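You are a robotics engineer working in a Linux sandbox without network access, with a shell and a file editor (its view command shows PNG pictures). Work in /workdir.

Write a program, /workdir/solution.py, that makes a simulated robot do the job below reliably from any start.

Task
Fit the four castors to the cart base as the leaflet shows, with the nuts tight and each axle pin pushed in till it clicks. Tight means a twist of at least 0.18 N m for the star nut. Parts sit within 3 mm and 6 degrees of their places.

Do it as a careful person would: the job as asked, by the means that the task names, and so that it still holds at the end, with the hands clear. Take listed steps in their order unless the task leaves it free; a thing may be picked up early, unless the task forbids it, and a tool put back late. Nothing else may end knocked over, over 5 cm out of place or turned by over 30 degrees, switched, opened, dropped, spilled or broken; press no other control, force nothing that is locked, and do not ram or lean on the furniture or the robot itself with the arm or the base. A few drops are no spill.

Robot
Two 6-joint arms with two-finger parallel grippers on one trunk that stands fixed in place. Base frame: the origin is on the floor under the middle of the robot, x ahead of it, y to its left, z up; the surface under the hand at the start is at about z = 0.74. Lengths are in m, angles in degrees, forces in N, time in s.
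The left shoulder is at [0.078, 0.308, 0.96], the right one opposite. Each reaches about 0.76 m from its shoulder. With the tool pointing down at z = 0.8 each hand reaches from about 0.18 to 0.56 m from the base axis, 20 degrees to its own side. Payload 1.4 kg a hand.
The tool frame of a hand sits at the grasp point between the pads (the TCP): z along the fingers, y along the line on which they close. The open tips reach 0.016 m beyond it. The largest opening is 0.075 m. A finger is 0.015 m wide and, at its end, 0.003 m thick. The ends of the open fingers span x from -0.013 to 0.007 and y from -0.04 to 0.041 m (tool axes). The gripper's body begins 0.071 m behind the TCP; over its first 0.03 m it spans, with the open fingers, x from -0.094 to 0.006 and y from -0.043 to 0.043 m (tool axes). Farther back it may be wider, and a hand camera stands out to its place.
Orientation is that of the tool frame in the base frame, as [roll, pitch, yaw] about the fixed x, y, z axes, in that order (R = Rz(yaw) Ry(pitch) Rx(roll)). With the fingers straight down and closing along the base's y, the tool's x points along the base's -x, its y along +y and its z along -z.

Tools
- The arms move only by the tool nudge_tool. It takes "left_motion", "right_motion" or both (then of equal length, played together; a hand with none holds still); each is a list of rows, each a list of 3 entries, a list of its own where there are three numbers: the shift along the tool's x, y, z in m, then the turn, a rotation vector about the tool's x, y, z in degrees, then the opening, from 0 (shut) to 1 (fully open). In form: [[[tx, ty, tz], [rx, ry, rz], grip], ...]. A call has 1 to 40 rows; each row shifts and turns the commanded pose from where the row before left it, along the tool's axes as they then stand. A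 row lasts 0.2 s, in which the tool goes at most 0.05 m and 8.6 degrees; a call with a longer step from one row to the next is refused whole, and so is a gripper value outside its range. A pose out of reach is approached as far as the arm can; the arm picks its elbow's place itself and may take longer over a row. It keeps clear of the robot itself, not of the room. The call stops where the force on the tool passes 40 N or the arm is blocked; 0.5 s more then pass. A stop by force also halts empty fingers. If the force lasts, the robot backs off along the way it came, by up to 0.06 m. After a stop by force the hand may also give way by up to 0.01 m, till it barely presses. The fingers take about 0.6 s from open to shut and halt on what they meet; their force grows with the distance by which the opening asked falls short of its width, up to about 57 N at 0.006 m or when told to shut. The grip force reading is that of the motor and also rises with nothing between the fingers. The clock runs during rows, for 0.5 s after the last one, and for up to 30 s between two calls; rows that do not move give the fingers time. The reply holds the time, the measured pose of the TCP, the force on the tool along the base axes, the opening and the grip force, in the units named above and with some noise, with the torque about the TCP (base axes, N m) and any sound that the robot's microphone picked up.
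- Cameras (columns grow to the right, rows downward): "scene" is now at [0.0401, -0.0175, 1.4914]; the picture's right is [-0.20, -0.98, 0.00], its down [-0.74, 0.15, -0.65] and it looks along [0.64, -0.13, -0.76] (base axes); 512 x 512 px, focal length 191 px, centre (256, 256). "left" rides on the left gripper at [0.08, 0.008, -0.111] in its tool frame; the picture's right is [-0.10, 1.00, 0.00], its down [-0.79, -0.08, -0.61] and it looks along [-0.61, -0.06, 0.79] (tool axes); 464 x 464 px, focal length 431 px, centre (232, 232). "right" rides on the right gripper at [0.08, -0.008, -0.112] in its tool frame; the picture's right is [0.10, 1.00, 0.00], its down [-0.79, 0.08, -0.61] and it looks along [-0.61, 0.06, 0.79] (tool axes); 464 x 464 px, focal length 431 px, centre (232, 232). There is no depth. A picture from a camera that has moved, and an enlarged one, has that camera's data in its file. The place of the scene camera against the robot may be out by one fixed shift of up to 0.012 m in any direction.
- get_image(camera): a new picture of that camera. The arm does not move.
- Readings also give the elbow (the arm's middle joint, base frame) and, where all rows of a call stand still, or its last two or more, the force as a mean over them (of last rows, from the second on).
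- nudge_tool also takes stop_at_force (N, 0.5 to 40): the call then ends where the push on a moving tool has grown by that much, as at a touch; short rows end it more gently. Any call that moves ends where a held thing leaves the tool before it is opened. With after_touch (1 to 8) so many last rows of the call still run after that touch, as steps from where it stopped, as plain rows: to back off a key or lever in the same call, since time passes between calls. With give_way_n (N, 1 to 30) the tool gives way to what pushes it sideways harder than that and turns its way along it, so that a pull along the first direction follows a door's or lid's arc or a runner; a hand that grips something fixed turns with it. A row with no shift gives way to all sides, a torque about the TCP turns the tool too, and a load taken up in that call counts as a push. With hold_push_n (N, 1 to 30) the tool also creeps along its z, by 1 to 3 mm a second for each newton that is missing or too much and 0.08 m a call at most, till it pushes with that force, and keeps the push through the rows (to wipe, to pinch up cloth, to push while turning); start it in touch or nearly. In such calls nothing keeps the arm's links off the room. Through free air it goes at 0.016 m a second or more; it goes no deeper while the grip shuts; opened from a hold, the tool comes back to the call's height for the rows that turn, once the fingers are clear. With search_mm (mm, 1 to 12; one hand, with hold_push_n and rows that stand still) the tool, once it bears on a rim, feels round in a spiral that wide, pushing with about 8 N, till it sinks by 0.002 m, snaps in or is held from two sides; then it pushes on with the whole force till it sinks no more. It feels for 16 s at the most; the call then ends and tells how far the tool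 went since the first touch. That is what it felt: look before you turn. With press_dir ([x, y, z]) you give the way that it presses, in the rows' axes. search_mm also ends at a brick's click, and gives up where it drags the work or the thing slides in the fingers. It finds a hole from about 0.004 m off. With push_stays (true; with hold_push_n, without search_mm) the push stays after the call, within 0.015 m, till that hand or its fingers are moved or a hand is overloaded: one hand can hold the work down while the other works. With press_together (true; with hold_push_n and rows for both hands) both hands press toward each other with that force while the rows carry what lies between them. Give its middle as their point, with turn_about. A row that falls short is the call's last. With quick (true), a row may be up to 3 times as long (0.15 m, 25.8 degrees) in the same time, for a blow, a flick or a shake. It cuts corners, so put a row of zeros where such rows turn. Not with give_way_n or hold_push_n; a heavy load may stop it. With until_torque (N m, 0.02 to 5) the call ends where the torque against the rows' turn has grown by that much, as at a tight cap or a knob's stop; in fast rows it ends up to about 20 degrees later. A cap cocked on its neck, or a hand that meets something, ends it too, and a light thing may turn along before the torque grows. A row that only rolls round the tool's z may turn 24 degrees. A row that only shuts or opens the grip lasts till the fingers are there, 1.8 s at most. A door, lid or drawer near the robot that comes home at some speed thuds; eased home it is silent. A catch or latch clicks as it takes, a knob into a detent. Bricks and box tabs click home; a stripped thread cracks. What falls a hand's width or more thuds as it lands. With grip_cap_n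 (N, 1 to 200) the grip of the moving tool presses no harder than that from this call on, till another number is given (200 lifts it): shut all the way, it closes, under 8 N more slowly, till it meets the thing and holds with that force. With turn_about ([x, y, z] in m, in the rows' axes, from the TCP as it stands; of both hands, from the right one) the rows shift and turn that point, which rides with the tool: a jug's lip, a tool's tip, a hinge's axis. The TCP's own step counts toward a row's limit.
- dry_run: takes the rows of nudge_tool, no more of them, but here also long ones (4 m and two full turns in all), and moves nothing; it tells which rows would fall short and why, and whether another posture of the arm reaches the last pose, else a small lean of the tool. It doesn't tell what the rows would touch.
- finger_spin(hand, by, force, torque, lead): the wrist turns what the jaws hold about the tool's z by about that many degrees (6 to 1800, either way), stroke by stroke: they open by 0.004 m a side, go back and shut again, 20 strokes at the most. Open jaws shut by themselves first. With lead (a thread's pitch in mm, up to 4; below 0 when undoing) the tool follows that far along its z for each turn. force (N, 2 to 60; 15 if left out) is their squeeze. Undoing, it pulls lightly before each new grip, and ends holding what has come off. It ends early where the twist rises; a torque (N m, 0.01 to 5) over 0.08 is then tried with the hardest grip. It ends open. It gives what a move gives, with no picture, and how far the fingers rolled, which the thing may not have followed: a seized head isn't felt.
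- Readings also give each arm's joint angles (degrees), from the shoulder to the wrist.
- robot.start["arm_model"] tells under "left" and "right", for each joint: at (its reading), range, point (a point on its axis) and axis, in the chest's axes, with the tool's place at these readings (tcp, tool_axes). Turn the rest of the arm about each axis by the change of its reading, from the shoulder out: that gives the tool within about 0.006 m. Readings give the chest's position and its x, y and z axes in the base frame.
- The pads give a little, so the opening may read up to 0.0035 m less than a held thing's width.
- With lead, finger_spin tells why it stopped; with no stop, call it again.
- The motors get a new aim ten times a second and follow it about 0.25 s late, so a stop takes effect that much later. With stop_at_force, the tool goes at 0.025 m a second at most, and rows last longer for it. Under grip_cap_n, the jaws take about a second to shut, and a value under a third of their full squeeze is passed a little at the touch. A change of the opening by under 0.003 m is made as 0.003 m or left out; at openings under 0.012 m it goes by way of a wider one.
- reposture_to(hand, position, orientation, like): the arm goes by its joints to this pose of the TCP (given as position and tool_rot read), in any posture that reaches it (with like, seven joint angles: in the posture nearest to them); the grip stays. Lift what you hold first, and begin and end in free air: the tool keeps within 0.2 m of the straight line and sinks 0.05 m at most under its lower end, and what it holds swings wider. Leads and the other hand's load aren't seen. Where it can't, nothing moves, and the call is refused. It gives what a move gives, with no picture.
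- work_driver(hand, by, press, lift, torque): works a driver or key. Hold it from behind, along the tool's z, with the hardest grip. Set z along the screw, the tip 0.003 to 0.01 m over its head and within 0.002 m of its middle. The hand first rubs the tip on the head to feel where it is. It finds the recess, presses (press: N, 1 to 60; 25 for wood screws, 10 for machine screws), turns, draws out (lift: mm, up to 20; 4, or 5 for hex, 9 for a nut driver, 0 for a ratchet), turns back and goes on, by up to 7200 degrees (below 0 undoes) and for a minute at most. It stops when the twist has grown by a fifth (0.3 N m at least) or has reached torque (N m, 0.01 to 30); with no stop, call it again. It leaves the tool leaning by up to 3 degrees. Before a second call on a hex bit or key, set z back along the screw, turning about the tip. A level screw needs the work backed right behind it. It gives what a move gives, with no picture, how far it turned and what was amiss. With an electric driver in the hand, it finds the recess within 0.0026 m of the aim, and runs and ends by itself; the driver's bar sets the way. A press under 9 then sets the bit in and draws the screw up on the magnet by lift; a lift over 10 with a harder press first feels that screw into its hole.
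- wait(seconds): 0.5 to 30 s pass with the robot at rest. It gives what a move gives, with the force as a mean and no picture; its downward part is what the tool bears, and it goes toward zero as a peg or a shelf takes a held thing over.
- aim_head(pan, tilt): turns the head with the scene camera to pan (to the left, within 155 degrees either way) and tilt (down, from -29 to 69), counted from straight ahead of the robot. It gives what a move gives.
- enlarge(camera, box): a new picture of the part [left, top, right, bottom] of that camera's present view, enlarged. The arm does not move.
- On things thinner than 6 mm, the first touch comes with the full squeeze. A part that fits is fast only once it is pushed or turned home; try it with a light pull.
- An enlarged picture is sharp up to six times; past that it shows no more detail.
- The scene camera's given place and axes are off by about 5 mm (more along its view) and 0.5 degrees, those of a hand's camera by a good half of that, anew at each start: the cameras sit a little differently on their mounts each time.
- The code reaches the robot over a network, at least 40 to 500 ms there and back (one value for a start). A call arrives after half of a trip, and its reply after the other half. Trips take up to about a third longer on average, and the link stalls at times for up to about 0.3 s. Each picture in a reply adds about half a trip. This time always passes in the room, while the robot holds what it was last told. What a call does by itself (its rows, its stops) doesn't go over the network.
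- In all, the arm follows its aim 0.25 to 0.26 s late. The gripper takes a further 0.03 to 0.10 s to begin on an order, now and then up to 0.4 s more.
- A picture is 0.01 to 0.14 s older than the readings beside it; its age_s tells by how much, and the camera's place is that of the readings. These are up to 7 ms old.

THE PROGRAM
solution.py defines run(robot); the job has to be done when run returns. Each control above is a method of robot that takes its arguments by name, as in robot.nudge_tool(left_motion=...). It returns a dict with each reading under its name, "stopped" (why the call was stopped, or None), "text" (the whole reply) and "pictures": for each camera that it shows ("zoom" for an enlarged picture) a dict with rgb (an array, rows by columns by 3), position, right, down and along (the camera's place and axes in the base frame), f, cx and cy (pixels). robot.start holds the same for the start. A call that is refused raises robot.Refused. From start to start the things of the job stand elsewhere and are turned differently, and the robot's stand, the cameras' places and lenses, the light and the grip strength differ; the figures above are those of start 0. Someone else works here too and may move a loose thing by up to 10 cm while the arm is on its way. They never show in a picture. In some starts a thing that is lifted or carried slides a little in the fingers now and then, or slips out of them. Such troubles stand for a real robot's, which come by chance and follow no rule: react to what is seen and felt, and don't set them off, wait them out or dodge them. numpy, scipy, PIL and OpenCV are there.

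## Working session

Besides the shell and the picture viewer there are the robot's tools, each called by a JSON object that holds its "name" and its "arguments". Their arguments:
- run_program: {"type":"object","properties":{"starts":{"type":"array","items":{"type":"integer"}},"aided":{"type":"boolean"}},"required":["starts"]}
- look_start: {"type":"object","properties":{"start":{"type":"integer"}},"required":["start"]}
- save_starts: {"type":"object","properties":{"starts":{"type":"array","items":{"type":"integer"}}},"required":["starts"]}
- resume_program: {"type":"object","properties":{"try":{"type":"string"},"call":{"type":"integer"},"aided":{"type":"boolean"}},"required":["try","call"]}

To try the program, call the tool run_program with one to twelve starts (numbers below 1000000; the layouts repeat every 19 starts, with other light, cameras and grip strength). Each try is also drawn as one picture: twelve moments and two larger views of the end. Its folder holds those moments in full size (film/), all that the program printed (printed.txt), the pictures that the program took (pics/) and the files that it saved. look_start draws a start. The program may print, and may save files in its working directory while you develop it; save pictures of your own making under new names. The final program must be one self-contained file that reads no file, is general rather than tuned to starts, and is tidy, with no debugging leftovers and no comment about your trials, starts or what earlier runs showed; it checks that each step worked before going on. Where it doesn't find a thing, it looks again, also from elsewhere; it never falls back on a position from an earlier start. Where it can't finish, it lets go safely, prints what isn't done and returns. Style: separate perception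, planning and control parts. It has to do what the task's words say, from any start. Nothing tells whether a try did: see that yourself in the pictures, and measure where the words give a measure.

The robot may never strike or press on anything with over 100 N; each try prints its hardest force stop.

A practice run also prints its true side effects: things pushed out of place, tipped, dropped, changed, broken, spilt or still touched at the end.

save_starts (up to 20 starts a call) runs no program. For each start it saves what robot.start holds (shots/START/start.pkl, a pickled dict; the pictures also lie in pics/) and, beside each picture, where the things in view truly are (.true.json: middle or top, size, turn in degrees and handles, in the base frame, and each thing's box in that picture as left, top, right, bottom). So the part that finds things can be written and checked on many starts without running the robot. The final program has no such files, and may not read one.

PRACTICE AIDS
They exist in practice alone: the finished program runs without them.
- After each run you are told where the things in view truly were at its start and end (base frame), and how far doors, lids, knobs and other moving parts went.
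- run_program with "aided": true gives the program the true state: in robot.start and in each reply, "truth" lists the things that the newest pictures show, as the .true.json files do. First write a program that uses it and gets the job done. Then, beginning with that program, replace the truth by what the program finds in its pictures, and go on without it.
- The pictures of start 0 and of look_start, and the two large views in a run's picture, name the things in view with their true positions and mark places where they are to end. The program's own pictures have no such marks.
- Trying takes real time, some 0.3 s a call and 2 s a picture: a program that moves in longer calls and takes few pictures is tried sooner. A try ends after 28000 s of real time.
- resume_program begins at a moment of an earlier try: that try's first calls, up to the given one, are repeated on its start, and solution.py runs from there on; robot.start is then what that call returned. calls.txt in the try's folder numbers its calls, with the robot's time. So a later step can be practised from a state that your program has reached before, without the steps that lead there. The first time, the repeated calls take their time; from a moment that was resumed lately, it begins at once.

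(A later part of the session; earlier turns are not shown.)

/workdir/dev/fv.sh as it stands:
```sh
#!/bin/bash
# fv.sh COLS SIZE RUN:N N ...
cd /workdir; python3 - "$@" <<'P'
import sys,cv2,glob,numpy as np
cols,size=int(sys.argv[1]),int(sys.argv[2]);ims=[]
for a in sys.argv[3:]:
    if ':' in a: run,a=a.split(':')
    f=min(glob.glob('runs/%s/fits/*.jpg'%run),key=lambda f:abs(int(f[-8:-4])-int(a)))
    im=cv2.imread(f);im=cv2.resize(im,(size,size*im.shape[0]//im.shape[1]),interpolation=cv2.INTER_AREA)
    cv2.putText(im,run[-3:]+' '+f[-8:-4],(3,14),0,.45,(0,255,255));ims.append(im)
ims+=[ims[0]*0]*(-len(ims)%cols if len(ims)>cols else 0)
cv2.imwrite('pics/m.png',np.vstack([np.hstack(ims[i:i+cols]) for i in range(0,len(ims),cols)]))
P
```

View /workdir/pics/m.png

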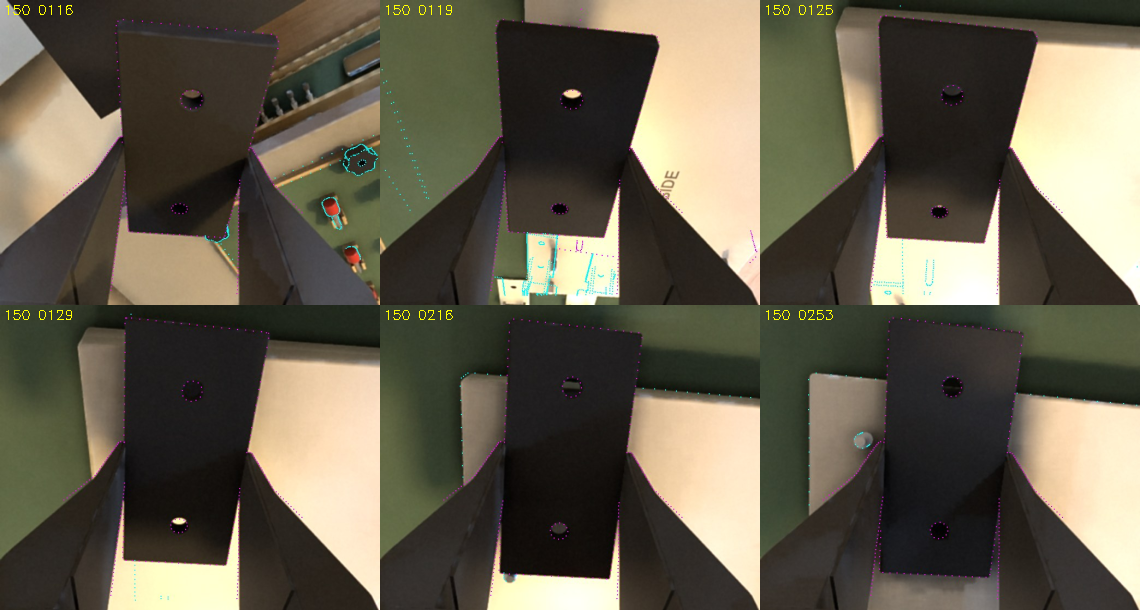

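```bash
cd /workdir && cat src/p4_world.py
```

```text
# ---------------------------------------------------------------- perception: the workplace

TABLE_Z = .74
WALL = .6   # the room may end this far beside the middle of the board
UPRIGHT = np.eye(3)
RESTS = dict(   # the usual ways a thing lies: its turn from upright, the period and the step of its heading
    base=[(UPRIGHT, 180, 4)],
    pad=[(UPRIGHT, 180, 7.5)],
    fork=[(UPRIGHT, 360, 7.5)],
    wheel=[(UPRIGHT, 180, 12)],
    pin=[(UPRIGHT, 360, 15)],
    nut=[(UPRIGHT, 60, 15), (turn("x", 53 * DEG), 360, 20)])
FALLEN = dict(
    base=[], pad=[],
    fork=[(turn("x", 91 * DEG), 360, 10), (turn("x", -96 * DEG), 360, 10), (turn("y", -147 * DEG), 360, 10)],
    wheel=[(turn("x", 90 * DEG), 1, 1), (turn("x", 70 * DEG), 360, 30), (turn("x", 30 * DEG), 360, 20)],
    pin=[(turn("y", -90 * DEG), 1, 1)],
    nut=[(turn("x", 180 * DEG), 60, 15), (turn("x", 90 * DEG), 360, 20)])
PROPPED = dict(
    nut=[(turn("x", tilt * DEG) @ turn("z", spin * DEG), 360, 20) for tilt, spin in ((28, 0), (40, 30), (72, 0), (80, 30), (110, 0), (140, 0))],
    pin=[(turn("y", tilt * DEG), 360, 15) for tilt in (-50, -20, 15, 40)])
TOPS = dict(board=(BOARD_HALF, 0), base=(BASE_HALF, BASE_TOP), pad=(np.array([52, 25]) * MM, PAD_THICK * MM),
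            fork=(np.array([52, 18]) * MM, PLATE_THICK * MM), rest=(np.array([20, 7]) * MM, 7 * MM))
ALL_RESTS = {kind: RESTS[kind] + FALLEN[kind] for kind in RESTS}
ANYHOW = {kind: ALL_RESTS[kind] + PROPPED.get(kind, []) for kind in RESTS}
CLEAR = dict(board=.25, base=.3, pad=.35, fork=.3, wheel=.35, pin=.35, nut=.35, finger=.3)   # least score of a true fit
SURE = .52                                                                                     # score beyond doubt


class Trouble(Exception):
    """A step that did not work."""


def swing_of(part):
    """By how many degrees a part may have swung in the fingers; pictures tell less of that than the grip does for a pin."""
    return 1 if part.kind == "pin" else 4


def read_pose(reply, hand):
    return pose(Rotation.from_euler("xyz", reply[hand + "_tool_rot"], degrees=True).as_matrix(), reply[hand + "_position"])


class World:
    """Finds the kit with the head camera and keeps track of it with the hand cameras."""

    def __init__(self, robot, chains):
        self.robot, self.belief = robot, Belief()
        self.board, self.base = Frame(self.belief, "board"), Frame(self.belief, "base")
        self.parts = [Frame(self.belief, kind) for kind in ("pad", "fork", "wheel", "pin", "nut") for _ in range(4)]
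        self.sites = leaflet_sites(self.base)
        self.leaflet = Frame(self.belief, "leaflet")
        self.holders, self.head, self.wide = [self.leaflet], None, None
        self.leads, self.mirages = {}, []
        self.spare = Frame(self.belief)
        self.tools, self.cameras, self.fingers = {}, {}, {}
        self.preview = View(robot.start["pictures"][HANDS[0]], Frame(self.belief), near=True)
        for hand, chain in chains.items():
            read = read_pose(robot.start, hand)
            tool = self.tools[hand] = Tool(self.belief, chain, read)
            mount = inv(read) @ camera_pose(robot.start["pictures"][hand])
            self.cameras[hand] = Frame(self.belief).put(tool.T @ mount, tool, spread(2.3, .3))
            self.fingers[hand] = [Frame(self.belief, "finger", finger_shape(side)).put(tool.T, tool, spread(.1, 0))
                                  for side in (1, -1)]

    # -- what lies where

    def held(self, hand):
        return next((t for t in self.parts if t.parent is self.tools[hand] and not t.lost), None)

    def standing(self):
        return [t for t in [self.board, self.base] + self.parts if not t.lost and not isinstance(t.parent, Tool)]

    def loose(self):
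        return [t for t in self.parts if not t.lost and t.parent is self.board]

    def fitted(self, *kinds):
        return [site.part for site in self.sites if site.part and site.kind in (kinds or STEPS)]

    def pins(self):
        return [t for t in self.parts if t.kind == "pin" and not t.lost]

    def support(self, points):
        """Height of the flat top under each point."""
        if self.board.lost:
            return np.full(np.shape(points)[:-1], TABLE_Z)
        height = self.board.T[2, 3] - BOARD_THICK
        tops = [self.board] + [h for h in self.holders if h.kind in TOPS]
        for thing in tops if self.base.lost else tops + [self.base] + self.fitted("pad", "fork"):
            (half, top), T = TOPS[thing.kind], thing.T
            over = (np.abs((points - T[:3, 3]) @ T[:3, :2]) < half).all(-1)
            height = np.maximum(height, over * (T[2, 3] + top))
        return height

    def lying(self, kind, R, point, floor=None):
        """The pose of a thing with these axes whose middle is over the point and which touches what is under it."""
        shape = SHAPES[kind]
        floor = self.support(point) if floor is None else floor
        T = pose(R, point - R @ shape.centre)
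        T[..., 2, 3] = floor - (R[..., 2, :] @ shape.corners.T).min(-1)
        return T

    def is_level(self, thing, T):
        """Whether a thing at T lies squarely on what is under it."""
        axis = "xyz".index(SYMMETRY[thing.kind][1] or "z")
        lowest = apply(T, thing.shape.corners)[:, 2].min() - self.support(apply(T, thing.shape.centre))
        return abs(lowest) < 1.5 * MM and abs(wrap(np.arccos(np.clip(T[2, axis], -1, 1)), 90 * DEG)) < 1.5 * DEG

    def lay(self, thing, T, mm=3., deg=5., propped=False):
        """Believes that a loose thing lies at T, with its height and tilt in doubt unless it lies level."""
        if thing is self.board:
            return thing.put(T, None, spread((20, 20, 1), (.05, .05, 2)))
        height, tilt = (3, 7) if thing is not self.base and (propped or not self.is_level(thing, T)) else (.3, .3)
        return thing.put(T, self.board, spread((mm, mm, height), (tilt, tilt, deg)))

    def lose(self, part):
        """Gives a part up for lost, remembering where it was last."""
        self.lay(part, part.T).lost = True

    def miss(self, part, felt=False):
        """Takes note that a part was not found where it seemed to be, by a hand camera or by the fingers."""
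        self.mirages.append((part.kind, part.middle, felt))
        part.misses += 1

    def forget_misses(self, kind):
        self.mirages = [mirage for mirage in self.mirages if mirage[0] != kind]

    def vacant(self, thing, T):
        """Whether a thing could lie at T: not in another part, on the leaflet or far from the board."""
        middle, size = apply(T, thing.shape.centre), np.ptp(thing.shape.corners, axis=0)
        if thing is self.board:
            return True
        (x, y, _), (point, eye) = apply(inv(self.board.T), middle), apply(inv(self.leaflet.T), [middle, self.head.T[:3, 3]])
        if self.leaflet.shape.solids[0].hides(eye, point[None], 0)[0] or not (-.215 < x < .3 and abs(y) < WALL):
            return False
        for other in self.standing():
            apart = np.linalg.norm((other.middle - middle)[:2])
            if other in self.parts and other is not thing and apart < .08:
                depth = max(solid.depth(apply(inv(other.T), middle)[None])[0] for solid in other.shape.solids)
                if depth > -.35 * size.min() or other.kind == thing.kind and apart < .8 * size[:2].min():
                    return False
        return True

    def share_in_sight(self, hand, T, thing):
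        """How much of a thing's outline the hand's camera would see with the tool at T."""
        self.preview.camera.anchor = T @ self.cameras[hand].local
        return Fit(self.preview, [thing], self.standing() + self.holders).share(thing)

    def sees(self, hand, T, thing):
        """Whether the hand's camera would see enough of a thing, and from high enough, to measure it."""
        ray = (T @ self.cameras[hand].local)[:3, 3] - thing.middle
        return ray[2] > .35 * np.linalg.norm(ray) and self.share_in_sight(hand, T, thing) > .55

    # -- finding things in a picture

    def search(self, view, kind, centres, span, rests=None, lift=0., ways=RESTS):
        """Likely poses of a thing within the span of the given points, each with its score and the view."""
        shape, found = SHAPES[kind], []
        for centre in centres:
            floor = self.support(centre) + lift
            reach = span * view.f / np.linalg.norm(centre - view.camera.T[:3, 3])
            for R in rests or [turn("z", a * DEG) @ R for R, period, step in ways[kind] for a in np.arange(0, period, step)]:
                T = self.lying(kind, R, centre, floor)
                middle = apply(T, shape.centre)
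                for score, slid in view.slide(view.edges(shape, T, clip=False), reach, 60, 2):
                    found.append((score, R, view.pixels(middle) + slid, middle[2], floor - lift))
        found.sort(key=lambda f: -f[0])
        guesses = []
        for score, R, uv, z, floor in found[:150]:
            floor_there = self.support(view.on_plane(uv, z))
            point = view.on_plane(uv, z + floor_there - floor)
            guesses.append((score, view, self.lying(kind, R, point, floor_there + lift)))
        return guesses

    def try_fit(self, view, thing, blockers, span=0, wary=False):
        """The score and the refined pose of one thing, leaving the belief as it is."""
        fit = Fit(view, [thing], blockers)
        found = fit.edges() if span else None
        if found:
            self.belief.x[:] = fit.jumps(found, span)[0]
        fit.refine((6, 4, 3, 2))
        score, T = fit.scores.get(thing, 0) * (fit.doubtless(thing) if wary else min(1, fit.counts.get(thing, 0) / 20)), thing.T
        fit.undo()
        return score, T

    def weigh(self, view, thing, T, blockers, propped=False):
        """The score and the refined pose of a guess at where a lost thing lies."""
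        small = thing in self.parts
        score, T = self.try_fit(view, self.lay(thing, T, propped=propped), blockers, 0 if small else 12, small)
        thing.lost = True
        if thing.kind == "nut":
            black = view.darkness(thing.shape.solids[0], T, [b for b in blockers if b in self.parts])
            score *= min(1, .85 + black if view.near else .3 + 1.2 * black)
        if thing.kind == "pin":
            score *= min(1, .2 + 1.4 * view.reds(self.pins())[view.rings(thing.shape.solids[0], T, (.2, .45, .7))].mean())
        corners, middle = apply(T, thing.shape.corners), apply(T, thing.shape.centre)
        sunk = small and corners[:, 2].min() < self.support(corners).min() - MM
        belied = sum(kind == thing.kind and (felt or not view.near) and np.linalg.norm((middle - point)[:2]) < .03
                     for kind, point, felt in self.mirages)
        return score - .08 * propped - .08 * sunk - .1 * belied, T

    def adopt(self, things, guesses, blockers=(), leeway=.1, lenience=0., tries=4):
        """Gives things of one kind the best of the guessed poses that hold up; those left over are lost.

        A pose counts for less the farther it is from where one of them was last, beyond the leeway.
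        Gives the places that were looked at, the likeliest first."""
        probe, spots = things[0], []
        apart = .6 * np.sort(np.ptp(probe.shape.corners, axis=0))[1]
        last = {thing: thing.T for thing in things if thing.parent}

        def away(T, thing):
            return np.linalg.norm((apply(T, probe.shape.centre) - apply(last.get(thing, T), probe.shape.centre))[:2])

        def merit(trial):
            distance = min(away(trial[-1], thing) for thing in things)
            return trial[0] - .1 * (distance > apart) - .1 * (distance > .13)

        for thing in things:
            thing.lost = True
        blockers = self.standing() + list(blockers)
        for _, view, T in sorted(guesses, key=merit, reverse=True):
            middle = apply(T, probe.shape.centre)
            spot = next((s for s in spots if np.linalg.norm(middle - s[0]) < apart), None)
            if (len(spot[2]) < tries if spot else len(spots) < len(things) + 6) and self.vacant(probe, T):
                if not spot:
                    spots.append((middle, view, []))
                (spot or spots[-1])[2].append(self.weigh(view, probe, T, blockers))
        spots.sort(key=lambda s: -max(map(merit, s[2])))
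        for _, view, tried in spots[:len(things) + 2] if probe in self.parts else []:
            score, T = max(tried, key=merit)
            if .2 < score < SURE + .1:
                closer = self.search(view, probe.kind, [apply(T, probe.shape.centre)], apart, ways=ANYHOW)
                tried += [self.weigh(view, probe, U, blockers) for _, _, U in closer[:30]]
                tried += [self.weigh(view, probe, U, blockers, True) for _, U in sorted(tried, key=merit)[-5:]]
        waiting = list(things)
        for score, T in sorted((t for spot in spots for t in spot[2]), key=merit, reverse=True):
            if waiting and min(score, merit((score, T)) + leeway) > CLEAR[probe.kind] + .05 - lenience and self.vacant(waiting[0], T):
                thing = min(waiting, key=lambda t: away(T, t))
                self.lay(thing, T).score = score
                waiting.remove(thing)
        if probe in waiting:
            probe.put(last.get(probe, np.eye(4)), self.board if probe in last else None, 0).lost = True
        DEBUG("adopt", probe.kind, len(things), len(waiting), np.array([max(t[0] for t in s[2]) for s in spots]))
        return [middle for middle, _, _ in spots]

    def confirm(self, view, things, blockers):
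        """Fits things to a picture, leaving out those that are not where they were thought to be."""
        scores = {}
        for _ in range(3):
            fit = Fit(view, things, blockers)
            fit.lock()
            scores.update({t: s for t, s in fit.scores.items() if fit.counts[t] > 12})
            amiss = [t for t in fit.scores if fit.scores[t] < CLEAR[t.kind]]
            things = [t for t in fit.scores if t not in amiss]
            if any(fit.counts[t] > 12 for t in things) and not any(fit.counts[t] > 12 for t in amiss):
                fit.keep()
                break
            fit.undo()
            if not amiss:
                break
        return scores

    # -- the head camera

    def zoom(self, point, half):
        """An enlarged head-camera picture of the surroundings of a point."""
        u, v = self.wide.pixels(point)
        w = int(half * self.wide.f / np.linalg.norm(point - self.head.T[:3, 3]))
        u, v = (int(np.clip(c, w, n - w)) for c, n in zip((u, v), self.wide.limit))
        return View(self.robot.enlarge(camera="scene", box=[u - w, v - w, u + w, v + w])["pictures"]["zoom"], self.head)

    def grid(self, xs, ys):
        return [apply(self.board.T, (x, y, 0)) for x in xs for y in ys]

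    def find_board(self):
        self.robot.aim_head(pan=0, tilt=56)
        picture = self.robot.get_image(camera="scene")["pictures"]["scene"]
        self.head = Frame(self.belief).put(camera_pose(picture), None, spread(8, .5))
        self.wide = View(picture, self.head)
        view = self.zoom(np.array([.5, 0, TABLE_Z]), .6)
        centres = [np.array([x, y, TABLE_Z]) for x in np.arange(.42, .63, .04) for y in np.arange(-.2, .21, .08)]
        headings = [turn("z", a * DEG) for a in np.arange(-12, 12.1, 2)]
        self.adopt([self.board], self.search(view, "board", centres, .05, headings))
        if self.board.lost:
            raise Trouble("the kit's board is not in sight")
        self.confirm(view, [self.board], [])
        self.find_leaflet(view)

    def find_leaflet(self, view):
        """The leaflet stands behind the board, in the way of the hands and of the view."""
        headings = [turn("z", a * DEG) for a in np.arange(-14, 14.1, 2)]
        guesses = self.search(view, "leaflet", self.grid([.31], (-.1, 0, .1)), .07, headings)
        tried = [self.try_fit(view, self.leaflet.put(T, self.board, spread((5, 5, 1), (.3, .3, 2))), [], 12) for _, _, T in guesses[:10]]
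        self.leaflet.put(max(tried, key=lambda t: t[0])[1] @ shift(-4 * MM), self.board, 0)

    def find_base(self):
        view, before = self.zoom(self.board.middle, .36), self.base.T
        self.adopt([self.base], self.search(view, "base", self.grid((-.1, -.03, .04), (-.08, 0, .08)), .05))
        if self.base.lost:
            raise Trouble("the cart base is not in sight")
        self.lay(self.base, nearest_like("base", self.base.T, before))

    def red_spots(self, view):
        """Where the heads of lost pins in a picture may lie: at the height of the board or of the base."""
        _, _, stats, middles = cv2.connectedComponentsWithStats(view.reds(self.pins()).astype(np.uint8))
        spots = sorted((k for k in range(1, len(stats)) if 30 < stats[k, cv2.CC_STAT_AREA] < 6000), key=lambda k: -stats[k, -1])
        points = [view.on_plane(middles[k], self.board.T[2, 3] + up + 7 * MM) for k in spots[:8] for up in (0, BASE_TOP)]
        return [point for point in points if abs(point[2] - self.support(point)) < 22 * MM]

    def scan(self, view, kind, ways, lift=0.):
        """Likely poses of a thing anywhere in a picture."""
        if kind == "pin":
            return self.search(view, kind, self.red_spots(view), .025, lift=lift, ways=ways)
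        places = (np.arange(4) + .5) / 4
        centres = [view.on_plane(view.limit * (u, v), self.board.T[2, 3]) for u in places for v in places]
        span = .14 * view.limit[0] * np.linalg.norm(centres[0] - view.camera.T[:3, 3]) / view.f
        return self.search(view, kind, centres, span, lift=lift, ways=ways)

    def check(self, views):
        """Fits all that stands to the head camera's pictures; gives the best score of each thing."""
        scores = {}
        for view in views:
            for thing, score in self.confirm(view, self.standing(), self.standing() + self.holders).items():
                scores[thing] = max(score, scores.get(thing, 0))
        return scores

    def survey(self):
        """Checks every thing with the head camera and looks for those that are lost; gives their scores."""
        first = self.holders == [self.leaflet]
        if self.board.lost:
            self.find_board()
        views = [self.zoom(middle, .23) for middle in self.grid([-.005], (.42, .14, -.14, -.42))]
        for least in (SURE, CLEAR["base"]):
            if self.base.lost:
                self.find_base()
            self.base.loosen(spread((2, 2, 0), (0, 0, 1)))
            for thing, score in self.check(views).items():
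                faint = score < (least if thing is self.base else CLEAR[thing.kind] + .05)
                thing.lost = faint and thing.parent is self.board and not thing.sighted
            if not self.base.lost:
                break
        for ways, kind in product((RESTS, ALL_RESTS)[not first:], ("pad", "fork", "wheel", "pin", "nut")):
            lost = [t for t in self.parts if t.kind == kind and t.lost]
            if lost:
                guesses = [g for view in views for g in self.scan(view, kind, ways, .007 * (ways is RESTS and kind == "pin"))]
                guesses += [(1, view, t.T) for t in lost for view in views if t.parent and view.inside(view.pixels(t.middle), 25)]
                self.leads[kind] = self.adopt(lost, guesses)[:len(lost) + 2]
        scores = self.check(views)
        if first:
            self.add_holders()
        return scores

    def add_holders(self):
        """Wheels come in cradles and pins on rests, which stay where they are."""
        for part in self.parts:
            if part.kind in ("wheel", "pin") and not part.lost:
                T = pose(turn("z", heading(part.T[:3, 0])), np.r_[part.T[:2, 3], self.board.T[2, 3]])
                self.holders.append(Frame(self.belief, "cradle" if part.kind == "wheel" else "rest").put(T, self.board, 0))
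                if part.kind == "pin":
                    part.put(T @ shift(z=.014), self.board, spread((3, 3, .3), (1, 1, 4)))

    # -- the hand cameras

    def hand_view(self, hand, gap):
        picture = self.robot.get_image(camera=hand)["pictures"][hand]
        tool, camera = self.tools[hand], self.cameras[hand]
        tool.q = tool.chain.inverse(camera_pose(picture) @ inv(camera.anchor))
        tool.drift()
        for finger, side in zip(self.fingers[hand], (1, -1)):
            finger.anchor = shift(y=side * gap / 2)
        return View(picture, camera, near=True)

    def follow_held(self, view, part, blockers):
        """Measures how a part sits in the fingers, where it may have slid or swung, unless something hides it."""
        tool, fingers = part.parent, [b for b in blockers if b.kind == "finger"]
        slip = spread((1.2, .3, 2.4), (1.5, swing_of(part), 1.5))
        part.loosen(.15 * slip)
        seen, whole = (len(Fit(view, [part], others).edges().get(part, ())) for others in (blockers, fingers))
        if seen < .75 * whole:
            return part.score
        score, _ = self.try_fit(view, part, blockers)
        usual, tried = max(SURE, part.score - .08) if seen == whole else CLEAR[part.kind] - .1, []
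        self.spare.kind, self.spare.shape = part.kind, part.shape
        for swing, spin in product((0, 8, -8, 18, -18, 30, -30, 45, -45), (0, 15, 30, 45) if part.kind == "nut" else (0,)):
            if max([score] + [t[0] for t in tried]) < usual:
                T = tool.T @ shift(z=.008) @ pose(turn("y", swing * DEG)) @ shift(z=-.008) @ part.local @ pose(turn("z", spin * DEG))
                tried.append(self.try_fit(view, self.spare.put(T, tool, 2 * slip), fingers, 40))
        best, T = max(tried, key=lambda t: t[0], default=(0, None))
        if best > max(score + .08, CLEAR[part.kind] + .1):
            DEBUG("slid", part.kind, "%.2f -> %.2f" % (score, best), difference(inv(tool.T) @ T, part.local) / spread(1, 1))
            part.put(T, tool, slip)
        part.score = self.confirm(view, [part], blockers).get(part, 0)
        return part.score

    def follow_loose(self, view, part, blockers):
        """Measures where a loose part lies, looking round for it if it is not where it was."""
        before, others = part.T, [b for b in blockers if b not in self.standing() and b is not part]
        lenience = .04 * min(part.misses, 2)
        if part.lost:
            self.adopt([part], self.scan(view, part.kind, ALL_RESTS), others, .1, lenience - .05)
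        else:
            part.loosen(spread((1.5, 1.5, .1), (0, 0, 2)))
            score, T = self.try_fit(view, part, blockers, 16 * view.camera.parent.sway)
            if score < SURE:
                centres = [part.middle + (x, y, 0) for x in (-.06, 0, .06) for y in (-.06, 0, .06)]
                guesses = [(1, view, T), (1, view, before)] + self.search(view, part.kind, centres, .04, ways=ALL_RESTS)
                self.adopt([part], guesses, others, 0, lenience)
            if part.lost:
                self.miss(part)
        part.sighted = not part.lost
        return 0 if part.lost else self.confirm(view, [part], blockers).get(part, 0)

    def follow_base(self, view, blockers):
        """Measures where the base lies with what is on it; it is lost if most of that is not seen in its place."""
        self.base.loosen(spread((1.5, 1.5, .1), (0, 0, 1)))
        things = [self.base] + self.fitted()
        in_sight = sum(edges[:, 8].sum() for edges in Fit(view, things, blockers).edges().values()) > 60
        scores = self.confirm(view, things, blockers)
        self.base.lost = in_sight and np.median(list(scores.values()) or 0) < CLEAR["base"]
        return scores

    def follow_nut(self, view, nut, blockers):
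        """Measures how high a nut stands on its stud, whichever way its lobes point."""
        sigma, T = spread((.3, .3, 1.5), (.7, .7, 8)), nut.T
        tried = [self.try_fit(view, nut.put(T @ pose(turn("z", a * DEG)), self.base, sigma), blockers) for a in (0, 15, 30, 45)]
        nut.put(max(tried, key=lambda t: t[0])[1], self.base, sigma)
        return self.confirm(view, [nut], blockers).get(nut, 0)

    def look(self, hand, gap, sought=None):
        """Updates the belief from a hand-camera picture; gives the score of each thing in sight."""
        view, held, scores = self.hand_view(hand, gap), self.held(hand), {}
        things = self.standing()
        blockers = things + self.holders + self.fingers[hand] + [held] * bool(held)
        if held:
            scores[held] = self.follow_held(view, held, blockers)
        else:
            self.confirm(view, self.fingers[hand], self.fingers[hand])
        for thing in things:
            if thing.parent is self.board:
                thing.loosen(spread((.1, .1, 0), (0, 0, .05)) * (3 if thing is self.base else 1))
        apart = [self.base] + self.fitted() if sought is self.base else [sought]
        apart = [] if self.tools[hand].strange else apart
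        scores.update(self.confirm(view, [t for t in things if t not in apart], blockers))
        if sought is self.base:
            scores.update(self.follow_base(view, blockers))
        elif sought:
            scores[sought] = (self.follow_nut if sought in self.fitted() else self.follow_loose)(view, sought, blockers)
        SHOW(self, view, scores, blockers, sought or held)
        return scores
```

```bash
cd /workdir && cat dev/rep.py; sed -n 150,388p src/p3_vision.py
```

```text
"""import after off.py: Player(run,n) feeds recorded replies from call n+1 on"""
class Done(BaseException): pass
class Player:
    Refused=Exception
    def __init__(s,run,n,last=10**9):
        if run not in _CALLS: _CALLS.clear();_CALLS[run]=calls(run,False)
        s.C=_CALLS[run];s.n=n;s.last=last;s.start=dec(s.C[0])[2]
    def next(s,name):
        s.n+=1
        if s.n>=len(s.C) or s.n>s.last or s.C[s.n][0]!=name: raise Done()
        r=dict(s.C[s.n][2]);TRUTH['t']=r.get('truth') or TRUTH.get('t')
        if r.get('pictures'): r['pictures']={a:dict(b) for a,b in r['pictures'].items()};dec((0,0,r))
        return r
    def __getattr__(s,name): return lambda **k: s.next(name)
def ckpts(run): return sorted(int(f[-8:-4]) for f in glob.glob('/workdir/runs/%s/state_*'%run))
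def marks(run,what): return [int(l.split(']')[0][1:]) for l in open('/workdir/runs/%s/log.txt'%run) if what in l]
def resume(run,n,last=10**9):
    job=state(run,n);R=Player(run,n,last);job.world.robot=R
    for a in job.arms.values(): a.robot=R
    return job,R
def terr(t):
    c=[np.array(x['centre'])-t.middle for x in TRUTH['t'] if x['name']==TNAMES[t.kind]]
    return min(c,key=np.linalg.norm)/MM if c else np.full(3,np.nan)
        T = self.camera.T
        ray = T[:3, :3] @ np.r_[(uv - self.centre) / self.f, 1]
        return T[:3, 3] + ray * (z - T[2, 3]) / ray[2]

    def edges(self, shape, T, blockers=(), clip=True, swell=0.):
        """Visible edge points of a shape: place, pixel, inward normal in the picture, tone, weight."""
        C = self.camera.T
        rows = shape.outline(apply(inv(T), C[:3, 3]))
        rows[rows[:, 9] == GLOSSY, 9] = ANY if self.near else DARK
        P = apply(T, rows[:, :3])
        uv = self.pixels(P + swell * (P - apply(T, shape.centre)), C)
        seen = self.inside(uv) if clip else np.ones(len(P), bool)
        for other, into, margin in blockers:
            eye, Q = apply(into, C[:3, 3]), apply(into, P)
            rays = (Q - eye) / np.linalg.norm(Q - eye, axis=1)[:, None]
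            for solid in other.solids:
                near = seen & (np.linalg.norm(np.cross(rays, solid.centre - eye), axis=1) < solid.radius + margin)
                if near.any():
                    seen[near] = ~solid.hides(eye, Q[near], margin)
        rows, P, uv = rows[seen], P[seen], uv[seen]
        along, inward = (self.pixels(P + 1e-4 * rows[:, k:k + 3] @ T[:3, :3].T, C) - self.pixels(P, C) for k in (3, 6))
        normal = along[:, ::-1] * (-1, 1) / (np.linalg.norm(along, axis=1)[:, None] + 1e-12)
        normal *= np.where((normal * inward).sum(1) < 0, -1, 1)[:, None]
        return np.c_[P, uv, normal, rows[:, 9:]]

    def contrast(self, step, tone):
        """Strength of a step in log colour, for the tone that is expected on its inner side."""
        step = step @ self.OPPONENT
        return np.where(tone == ANY, np.linalg.norm(step, axis=-1), (step * self.TONES[tone]).sum(-1))

    def match(self, edges, reach):
        """For each edge point, the distance along its normal to the likeliest edge, and how clear that is."""
        uv, normal = edges[:, None, 3:5], edges[:, None, 5:7]
        s = np.arange(-reach - 1, reach + 1.1, .5)
        profile = 0
        for aside in (-1.5, 0, 1.5):
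            at = (uv + s[:, None] * normal + aside * normal[..., ::-1] * (1, -1) - .5).astype(np.float32)
            profile = profile + cv2.remap(self.rgb, at[..., 0], at[..., 1], cv2.INTER_LINEAR,
                                          borderMode=cv2.BORDER_REPLICATE) / 3
        step = profile[:, 2:] - profile[:, :-2]
        slope = np.linalg.norm(step, axis=2)
        strength = self.contrast(step / (profile[:, 1:-1] + 12), edges[:, 7:8].astype(int))[:, 1:-1].clip(0)
        peak = (slope[:, 1:-1] >= slope[:, :-2]) & (slope[:, 1:-1] > slope[:, 2:])
        merit = peak * strength / (strength + .06) * np.exp(-.5 * (s[2:-2] / reach) ** 2)
        i, k = np.arange(len(edges)), merit.argmax(1)
        a, b, c = slope[i, k], slope[i, k + 1], slope[i, k + 2]
        found = merit[i, k] > 0
        clear = ((strength[i, k] - .012) / (strength[i, k] + .04)).clip(0)
        return found * (s[k + 2] + .25 * (a - c) / np.minimum(a - 2 * b + c, -1e-9)), found * clear

    def free_of(self, things, margin=0):
        """The pixels that none of the things covers."""
        taken = np.zeros(self.rgb.shape[:2], np.uint8)
        for thing in things:
            for solid in thing.shape.solids:
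                cv2.fillConvexPoly(taken, cv2.convexHull(self.pixels(apply(thing.T, solid.corners)).astype(np.int32)), 1)
        return cv2.dilate(taken, np.ones((2 * margin + 1,) * 2)) == 0

    def rings(self, solid, T, scales):
        """Rows and columns of pixels on a solid's outline, drawn at each of the scales."""
        uv = self.pixels(apply(T, solid.corners))
        rings = np.concatenate([uv.mean(0) + scale * (uv - uv.mean(0)) for scale in scales])
        return tuple(np.clip(rings, 0, self.limit - 1).astype(int).T[::-1])

    def darkness(self, solid, T, others):
        """The share of a solid's outline that is filled with black which none of the other things accounts for."""
        inner, outer = self.rings(solid, T, (.3, .55, .8)), self.rings(solid, T, (1.6, 2, 2.4))
        black, around = (self.contrast(np.log(self.rgb[at] + 12), DARK) for at in (inner, outer))
        return np.mean((black > np.percentile(around, 55) + .12) & self.free_of(others)[inner])

    def reds(self, others):
        """The pixels that are as red as a pin's head and that none of the other things accounts for."""
        return (self.rgb[..., 0] + 12 > 1.65 * (self.rgb[..., 1] + 12)) & self.free_of(others, 2)

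    def response(self, tone, sector):
        """Half-size map of how well an edge of this tone and direction fits at each pixel."""
        key = tone, sector % (8 if tone == ANY else 16)
        if key not in self.maps:
            if self.slopes is None:
                half = np.log(cv2.resize(self.rgb, None, fx=.5, fy=.5, interpolation=cv2.INTER_AREA) + 12)
                self.slopes = cv2.Sobel(half, -1, 1, 0) / 8, cv2.Sobel(half, -1, 0, 1) / 8
            (dx, dy), c, s = self.slopes, np.float32(np.cos(sector * np.pi / 8)), np.float32(np.sin(sector * np.pi / 8))
            fit = (self.contrast(dx * c + dy * s, tone) - np.abs(self.contrast(dy * c - dx * s, tone))).clip(0)
            fit = cv2.GaussianBlur(cv2.dilate(fit / (fit + .05), np.ones((3, 3))), (0, 0), 1)
            fit[self.limit[1] // 2:] = .25
            self.maps[key] = np.pad(fit, self.BORDER, constant_values=.25)
        return self.maps[key]

    def slide(self, edges, span, count=80, peaks=1):
        """The best shifts in pixels, within the span, of a set of edge points, each with its score."""
        span = min(int(span / 2) + 1, self.BORDER * 2 // 3)
        cells = (edges[:, 3:5] / 2).astype(int) + self.BORDER - span
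        usable = ((cells >= 0) & (cells < self.limit // 2 + 2 * (self.BORDER - span))).all(1)
        if usable.sum() < max(8, len(edges) / 2):
            return [(0., np.zeros(2))]
        weight = np.cumsum(edges[:, 8] * usable)
        picked = np.searchsorted(weight, (np.arange(count) + .5) / count * weight[-1])
        sectors = np.round(heading(edges[picked, 5:7]) * 8 / np.pi)
        total = np.zeros((2 * span + 1, 2 * span + 1), np.float32)
        for u, v, tone, sector in np.c_[cells[picked], edges[picked, 7], sectors].astype(int).tolist():
            total += self.response(tone, sector)[v:v + 2 * span + 1, u:u + 2 * span + 1]
        best = []
        for _ in range(peaks):
            _, top, _, at = cv2.minMaxLoc(total)
            best.append((top / count, 2. * (np.array(at) - span)))
            cv2.circle(total, at, 12, 0, -1)
        return best


class Fit:
    """Corrects the belief until the edges of the given things lie on those of one picture."""
    NOISE = 1.2
    DIRECTIONS = lathe([(1, 0)], sides=12)[:6, :2]

    def __init__(self, view, things, blockers):
        self.view, self.things, self.blockers = view, things, blockers
        self.belief = view.camera.belief
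        self.prior = self.belief.x.copy()
        self.scores, self.counts, self.weakest, self.information = {}, {}, {}, None

    def edges(self, things=None):
        """The visible edge points of each thing."""
        view, eye = self.view, self.view.camera.T[:3, 3]
        poses = {b: b.T for b in self.blockers + self.things}
        rays = {b: apply(T, b.shape.centre) - eye for b, T in poses.items()}
        cones = {b: (r / np.linalg.norm(r), np.arcsin(min(1, b.shape.radius / np.linalg.norm(r)))) for b, r in rays.items()}

        def overlap(a, b):
            return np.arccos(np.clip(a[0] @ b[0], -1, 1)) < a[1] + b[1]

        field = view.camera.T[:3, :3] @ np.r_[(view.limit / 2 - view.centre) / view.f, 1]
        field = field / np.linalg.norm(field), np.arctan(np.linalg.norm(view.limit) / 2 / view.f)
        found = {}
        for thing in things or self.things:
            if overlap(cones[thing], field):
                others = [(b.shape, inv(poses[b]), (.8 if b.kind == "finger" else -.3) * MM) for b in self.blockers
                          if b is not thing and overlap(cones[b], cones[thing])]
                edges = view.edges(thing.shape, poses[thing], others, swell=self.belief.x[thing.swell])
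                if len(edges) > 3:
                    found[thing] = edges
        return found

    def share(self, thing):
        """How much of a thing's outline is in the picture and not hidden."""
        return len(self.edges([thing]).get(thing, ())) / max(1, len(self.view.edges(thing.shape, thing.T, clip=False)))

    def jacobian(self, found):
        """Change of each edge point's pixel along its normal with each number of the belief."""
        C, camera = self.view.camera.T, self.view.camera.twists()
        blocks = []
        for thing, edges in found.items():
            Y, n = apply(inv(C), edges[:, :3]), edges[:, 5:7]
            g = (self.view.f / Y[:, 2:] * np.c_[n, -(n * Y[:, :2]).sum(1) / Y[:, 2]]) @ C[:3, :3].T
            blocks.append(np.c_[g, np.cross(edges[:, :3], g)] @ (thing.twists() - camera))
            blocks[-1][:, thing.swell[0]] = (g * (edges[:, :3] - thing.middle)).sum(1)
        return np.concatenate(blocks)

    def solve(self, J, distance, weight, scale):
        used = np.flatnonzero(np.abs(J).max(0) > 1e-6)
        J, P = J[:, used], self.belief.P
        target = distance + J @ (self.belief.x - self.prior)[used]
        error = distance
        for _ in range(3):
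            w = weight / (1 + (error / scale) ** 2) ** 2 / self.NOISE ** 2
            H = J.T @ (J * w[:, None])
            A = np.eye(len(used)) + H @ P[np.ix_(used, used)]
            change = P[:, used] @ np.linalg.solve(A, J.T @ (w * target))
            error = target - J @ change[used]
        self.belief.x[:] = self.prior + change
        self.information = used, A, H
        return error

    def doubt(self, found):
        """Typical uncertainty, in pixels, of where these edges lie."""
        J = self.jacobian(found)
        return np.sqrt(((J @ self.belief.P) * J).sum(1).mean())

    def jumps(self, found, span, peaks=1):
        """Slides and rolls the given edges over the picture as one; gives the beliefs with which they fit best."""
        edges = np.concatenate(list(found.values()))
        offset = edges[:, 3:5] - edges[:, 3:5].mean(0)
        grid = np.arange(-2, 3) if span > 24 else np.arange(-1, 2)
        trials, moves, beliefs = [], [], []
        for roll, zoom in product(grid * 1.5 * DEG, grid * .02):
            move = zoom * offset + roll * offset[:, ::-1] * (-1, 1)
            trial = edges.copy()
            trial[:, 3:5] += move
            trials += [(score, move + slid) for score, slid in self.view.slide(trial, span, 150, min(peaks, 2))]
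        for _, move in sorted(trials, key=lambda t: -t[0]):
            if len(moves) < peaks and all(np.abs(move - other).mean() > 5 for other in moves):
                moves.append(move)
                self.solve(self.jacobian(found), (move * edges[:, 5:7]).sum(1), edges[:, 8], 1e3)
                beliefs.append(self.belief.x.copy())
                self.undo()
        return beliefs

    def lock(self, span=12):
        """Finds the edges as far off as the belief allows; the greater the doubt, the more starts are tried."""
        found = self.edges()
        doubt = self.doubt(found) if found else 0
        if doubt < 2:
            return self.refine()
        starts, ends = self.jumps(found, span + 3 * doubt, 1 if doubt < 8 else 4), []
        for start in starts if len(starts) > 1 else []:
            self.belief.x[:] = start
            self.refine((16, 12, 9, 7, 5, 3))
            ends.append((sum(score * self.counts[t] for t, score in self.scores.items()), self.belief.x.copy()))
        self.belief.x[:] = max(ends, key=lambda e: e[0])[1] if ends else starts[0]
        self.refine()

    def refine(self, reaches=(7, 5, 4, 3, 2, 2)):
        self.scores, self.counts = {}, {}
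        for reach in reaches:
            found = self.edges()
            if not found:
                return
            edges = np.concatenate(list(found.values()))
            distance, clear = self.view.match(edges, reach)
            error = self.solve(self.jacobian(found), distance, clear * edges[:, 8], .35 * reach + .2)
        hits = clear * np.exp(-.5 * (error / .8) ** 2)
        ends = np.cumsum([len(e) for e in found.values()])[:-1]
        self.counts = {t: e[:, 8].sum() for t, e in found.items()}
        for (thing, edges), hit in zip(found.items(), np.split(hits, ends)):
            self.scores[thing] = np.average(hit, weights=edges[:, 8])
            self.weakest[thing] = np.average(hit * (self.DIRECTIONS @ edges[:, 5:7].T) ** 4, 1, edges[:, 8]).min()

    def doubtless(self, thing):
        """How little a fit can be chance, from 0 to 1: most of the thing is seen, and edges of every direction fit."""
        return min(1, self.counts.get(thing, 0) / (.7 * thing.shape.usual_count)) * min(1, .35 + 9 * self.weakest.get(thing, 0))

    def keep(self):
        if self.information:
            (used, A, H), P = self.information, self.belief.P
            P -= P[:, used] @ np.linalg.solve(A, H) @ P[used]
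            P[:] = (P + P.T) / 2

    def undo(self):
        self.belief.x[:] = self.prior
        self.information = None
```

```bash
cd /workdir && grep -E "^\[[0-9]+\] look" runs/034_start150/log.txt | head -20 | cut -c1-160; for r in 028 034; do grep -HE "look .*base\*:0\.[012]" runs/${r}_start*/log.txt | cut -c1-200; done; dev/fv.sh 3 380 034_start150:51 034_start150:91 034_start150:97 034_start150:104 034_start150:108 034_start150:305
```

```text
[13] look board:0.63 base*:0.58 wheel:0.70 pin:0.59 pin:0.63
[16] look board:0.71 base*:0.65 pad:0.78 pad:0.82 fork:0.77 fork:0.73
[22] look board:0.43 base*:0.63
[31] look board:0.43 fork:0.69 base*:0.65
[51] look board:0.59 wheel:0.62 pin:0.69 nut:0.57 base*:0.56
[53] look board:0.64 pad:0.78 fork:0.77 base*:0.57
[57] look board:0.41 pad:0.81 pad*:0.76
[63] look board:0.48 pad*:0.75
[70] look pad*:0.76 board:0.41
[74] look pad*:0.77 base:0.58
[87] look base:0.59 pad*:0.77
[91] look board:0.84 base:0.67 fork:0.77 pad*:0.78
[97] look base:0.81 pad*:0.79
[104] look pad*:0.78 base:0.66
[108] look pad:0.78 board:0.02 pad:0.11 pad:0.00 pad:0.21 fork:0.05 fork:0.37 base*:0.18
[116] look pad*:0.51 board:0.40 pin:0.65 pin:0.73 nut:0.76 nut:0.52
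[119] look pad:0.79 board:0.02 pad:0.00 pad:0.07 pad:0.02 fork:0.00 fork:0.31 base*:0.03
[125] look pad*:0.79 base:0.02 fork:0.00
[129] look pad*:0.68 base:0.20
[216] look pad*:0.67 base:0.73
runs/028_start138/log.txt:[1929] look pin:0.30 board:0.46 base*:0.28 pad:0.14 pad:0.13 pad:0.11 fork:0.30 fork:0.41 fork:0.23 nut:0.57 nut:0.73 nut:0.17 wheel:0.55 wheel:0.21
runs/028_start139/log.txt:[493] look fork:0.62 board:0.17 base*:0.24 pad:0.17 pad:0.54 pad:0.75 fork:0.67
runs/034_start149/log.txt:[759] look nut:0.67 board:0.81 base*:0.25 pad:0.72 fork:0.66
runs/034_start150/log.txt:[108] look pad:0.78 board:0.02 pad:0.11 pad:0.00 pad:0.21 fork:0.05 fork:0.37 base*:0.18
runs/034_start150/log.txt:[119] look pad:0.79 board:0.02 pad:0.00 pad:0.07 pad:0.02 fork:0.00 fork:0.31 base*:0.03
runs/034_start151/log.txt:[532] look fork:0.62 board:0.44 fork:0.30 base*:0.21 pad:0.09 pad:0.18 pad:0.03 pad:0.00
runs/034_start151/log.txt:[543] look fork:0.63 board:0.62 fork:0.33 base*:0.18 pad:0.12 pad:0.31 pad:0.03 pad:0.04
```

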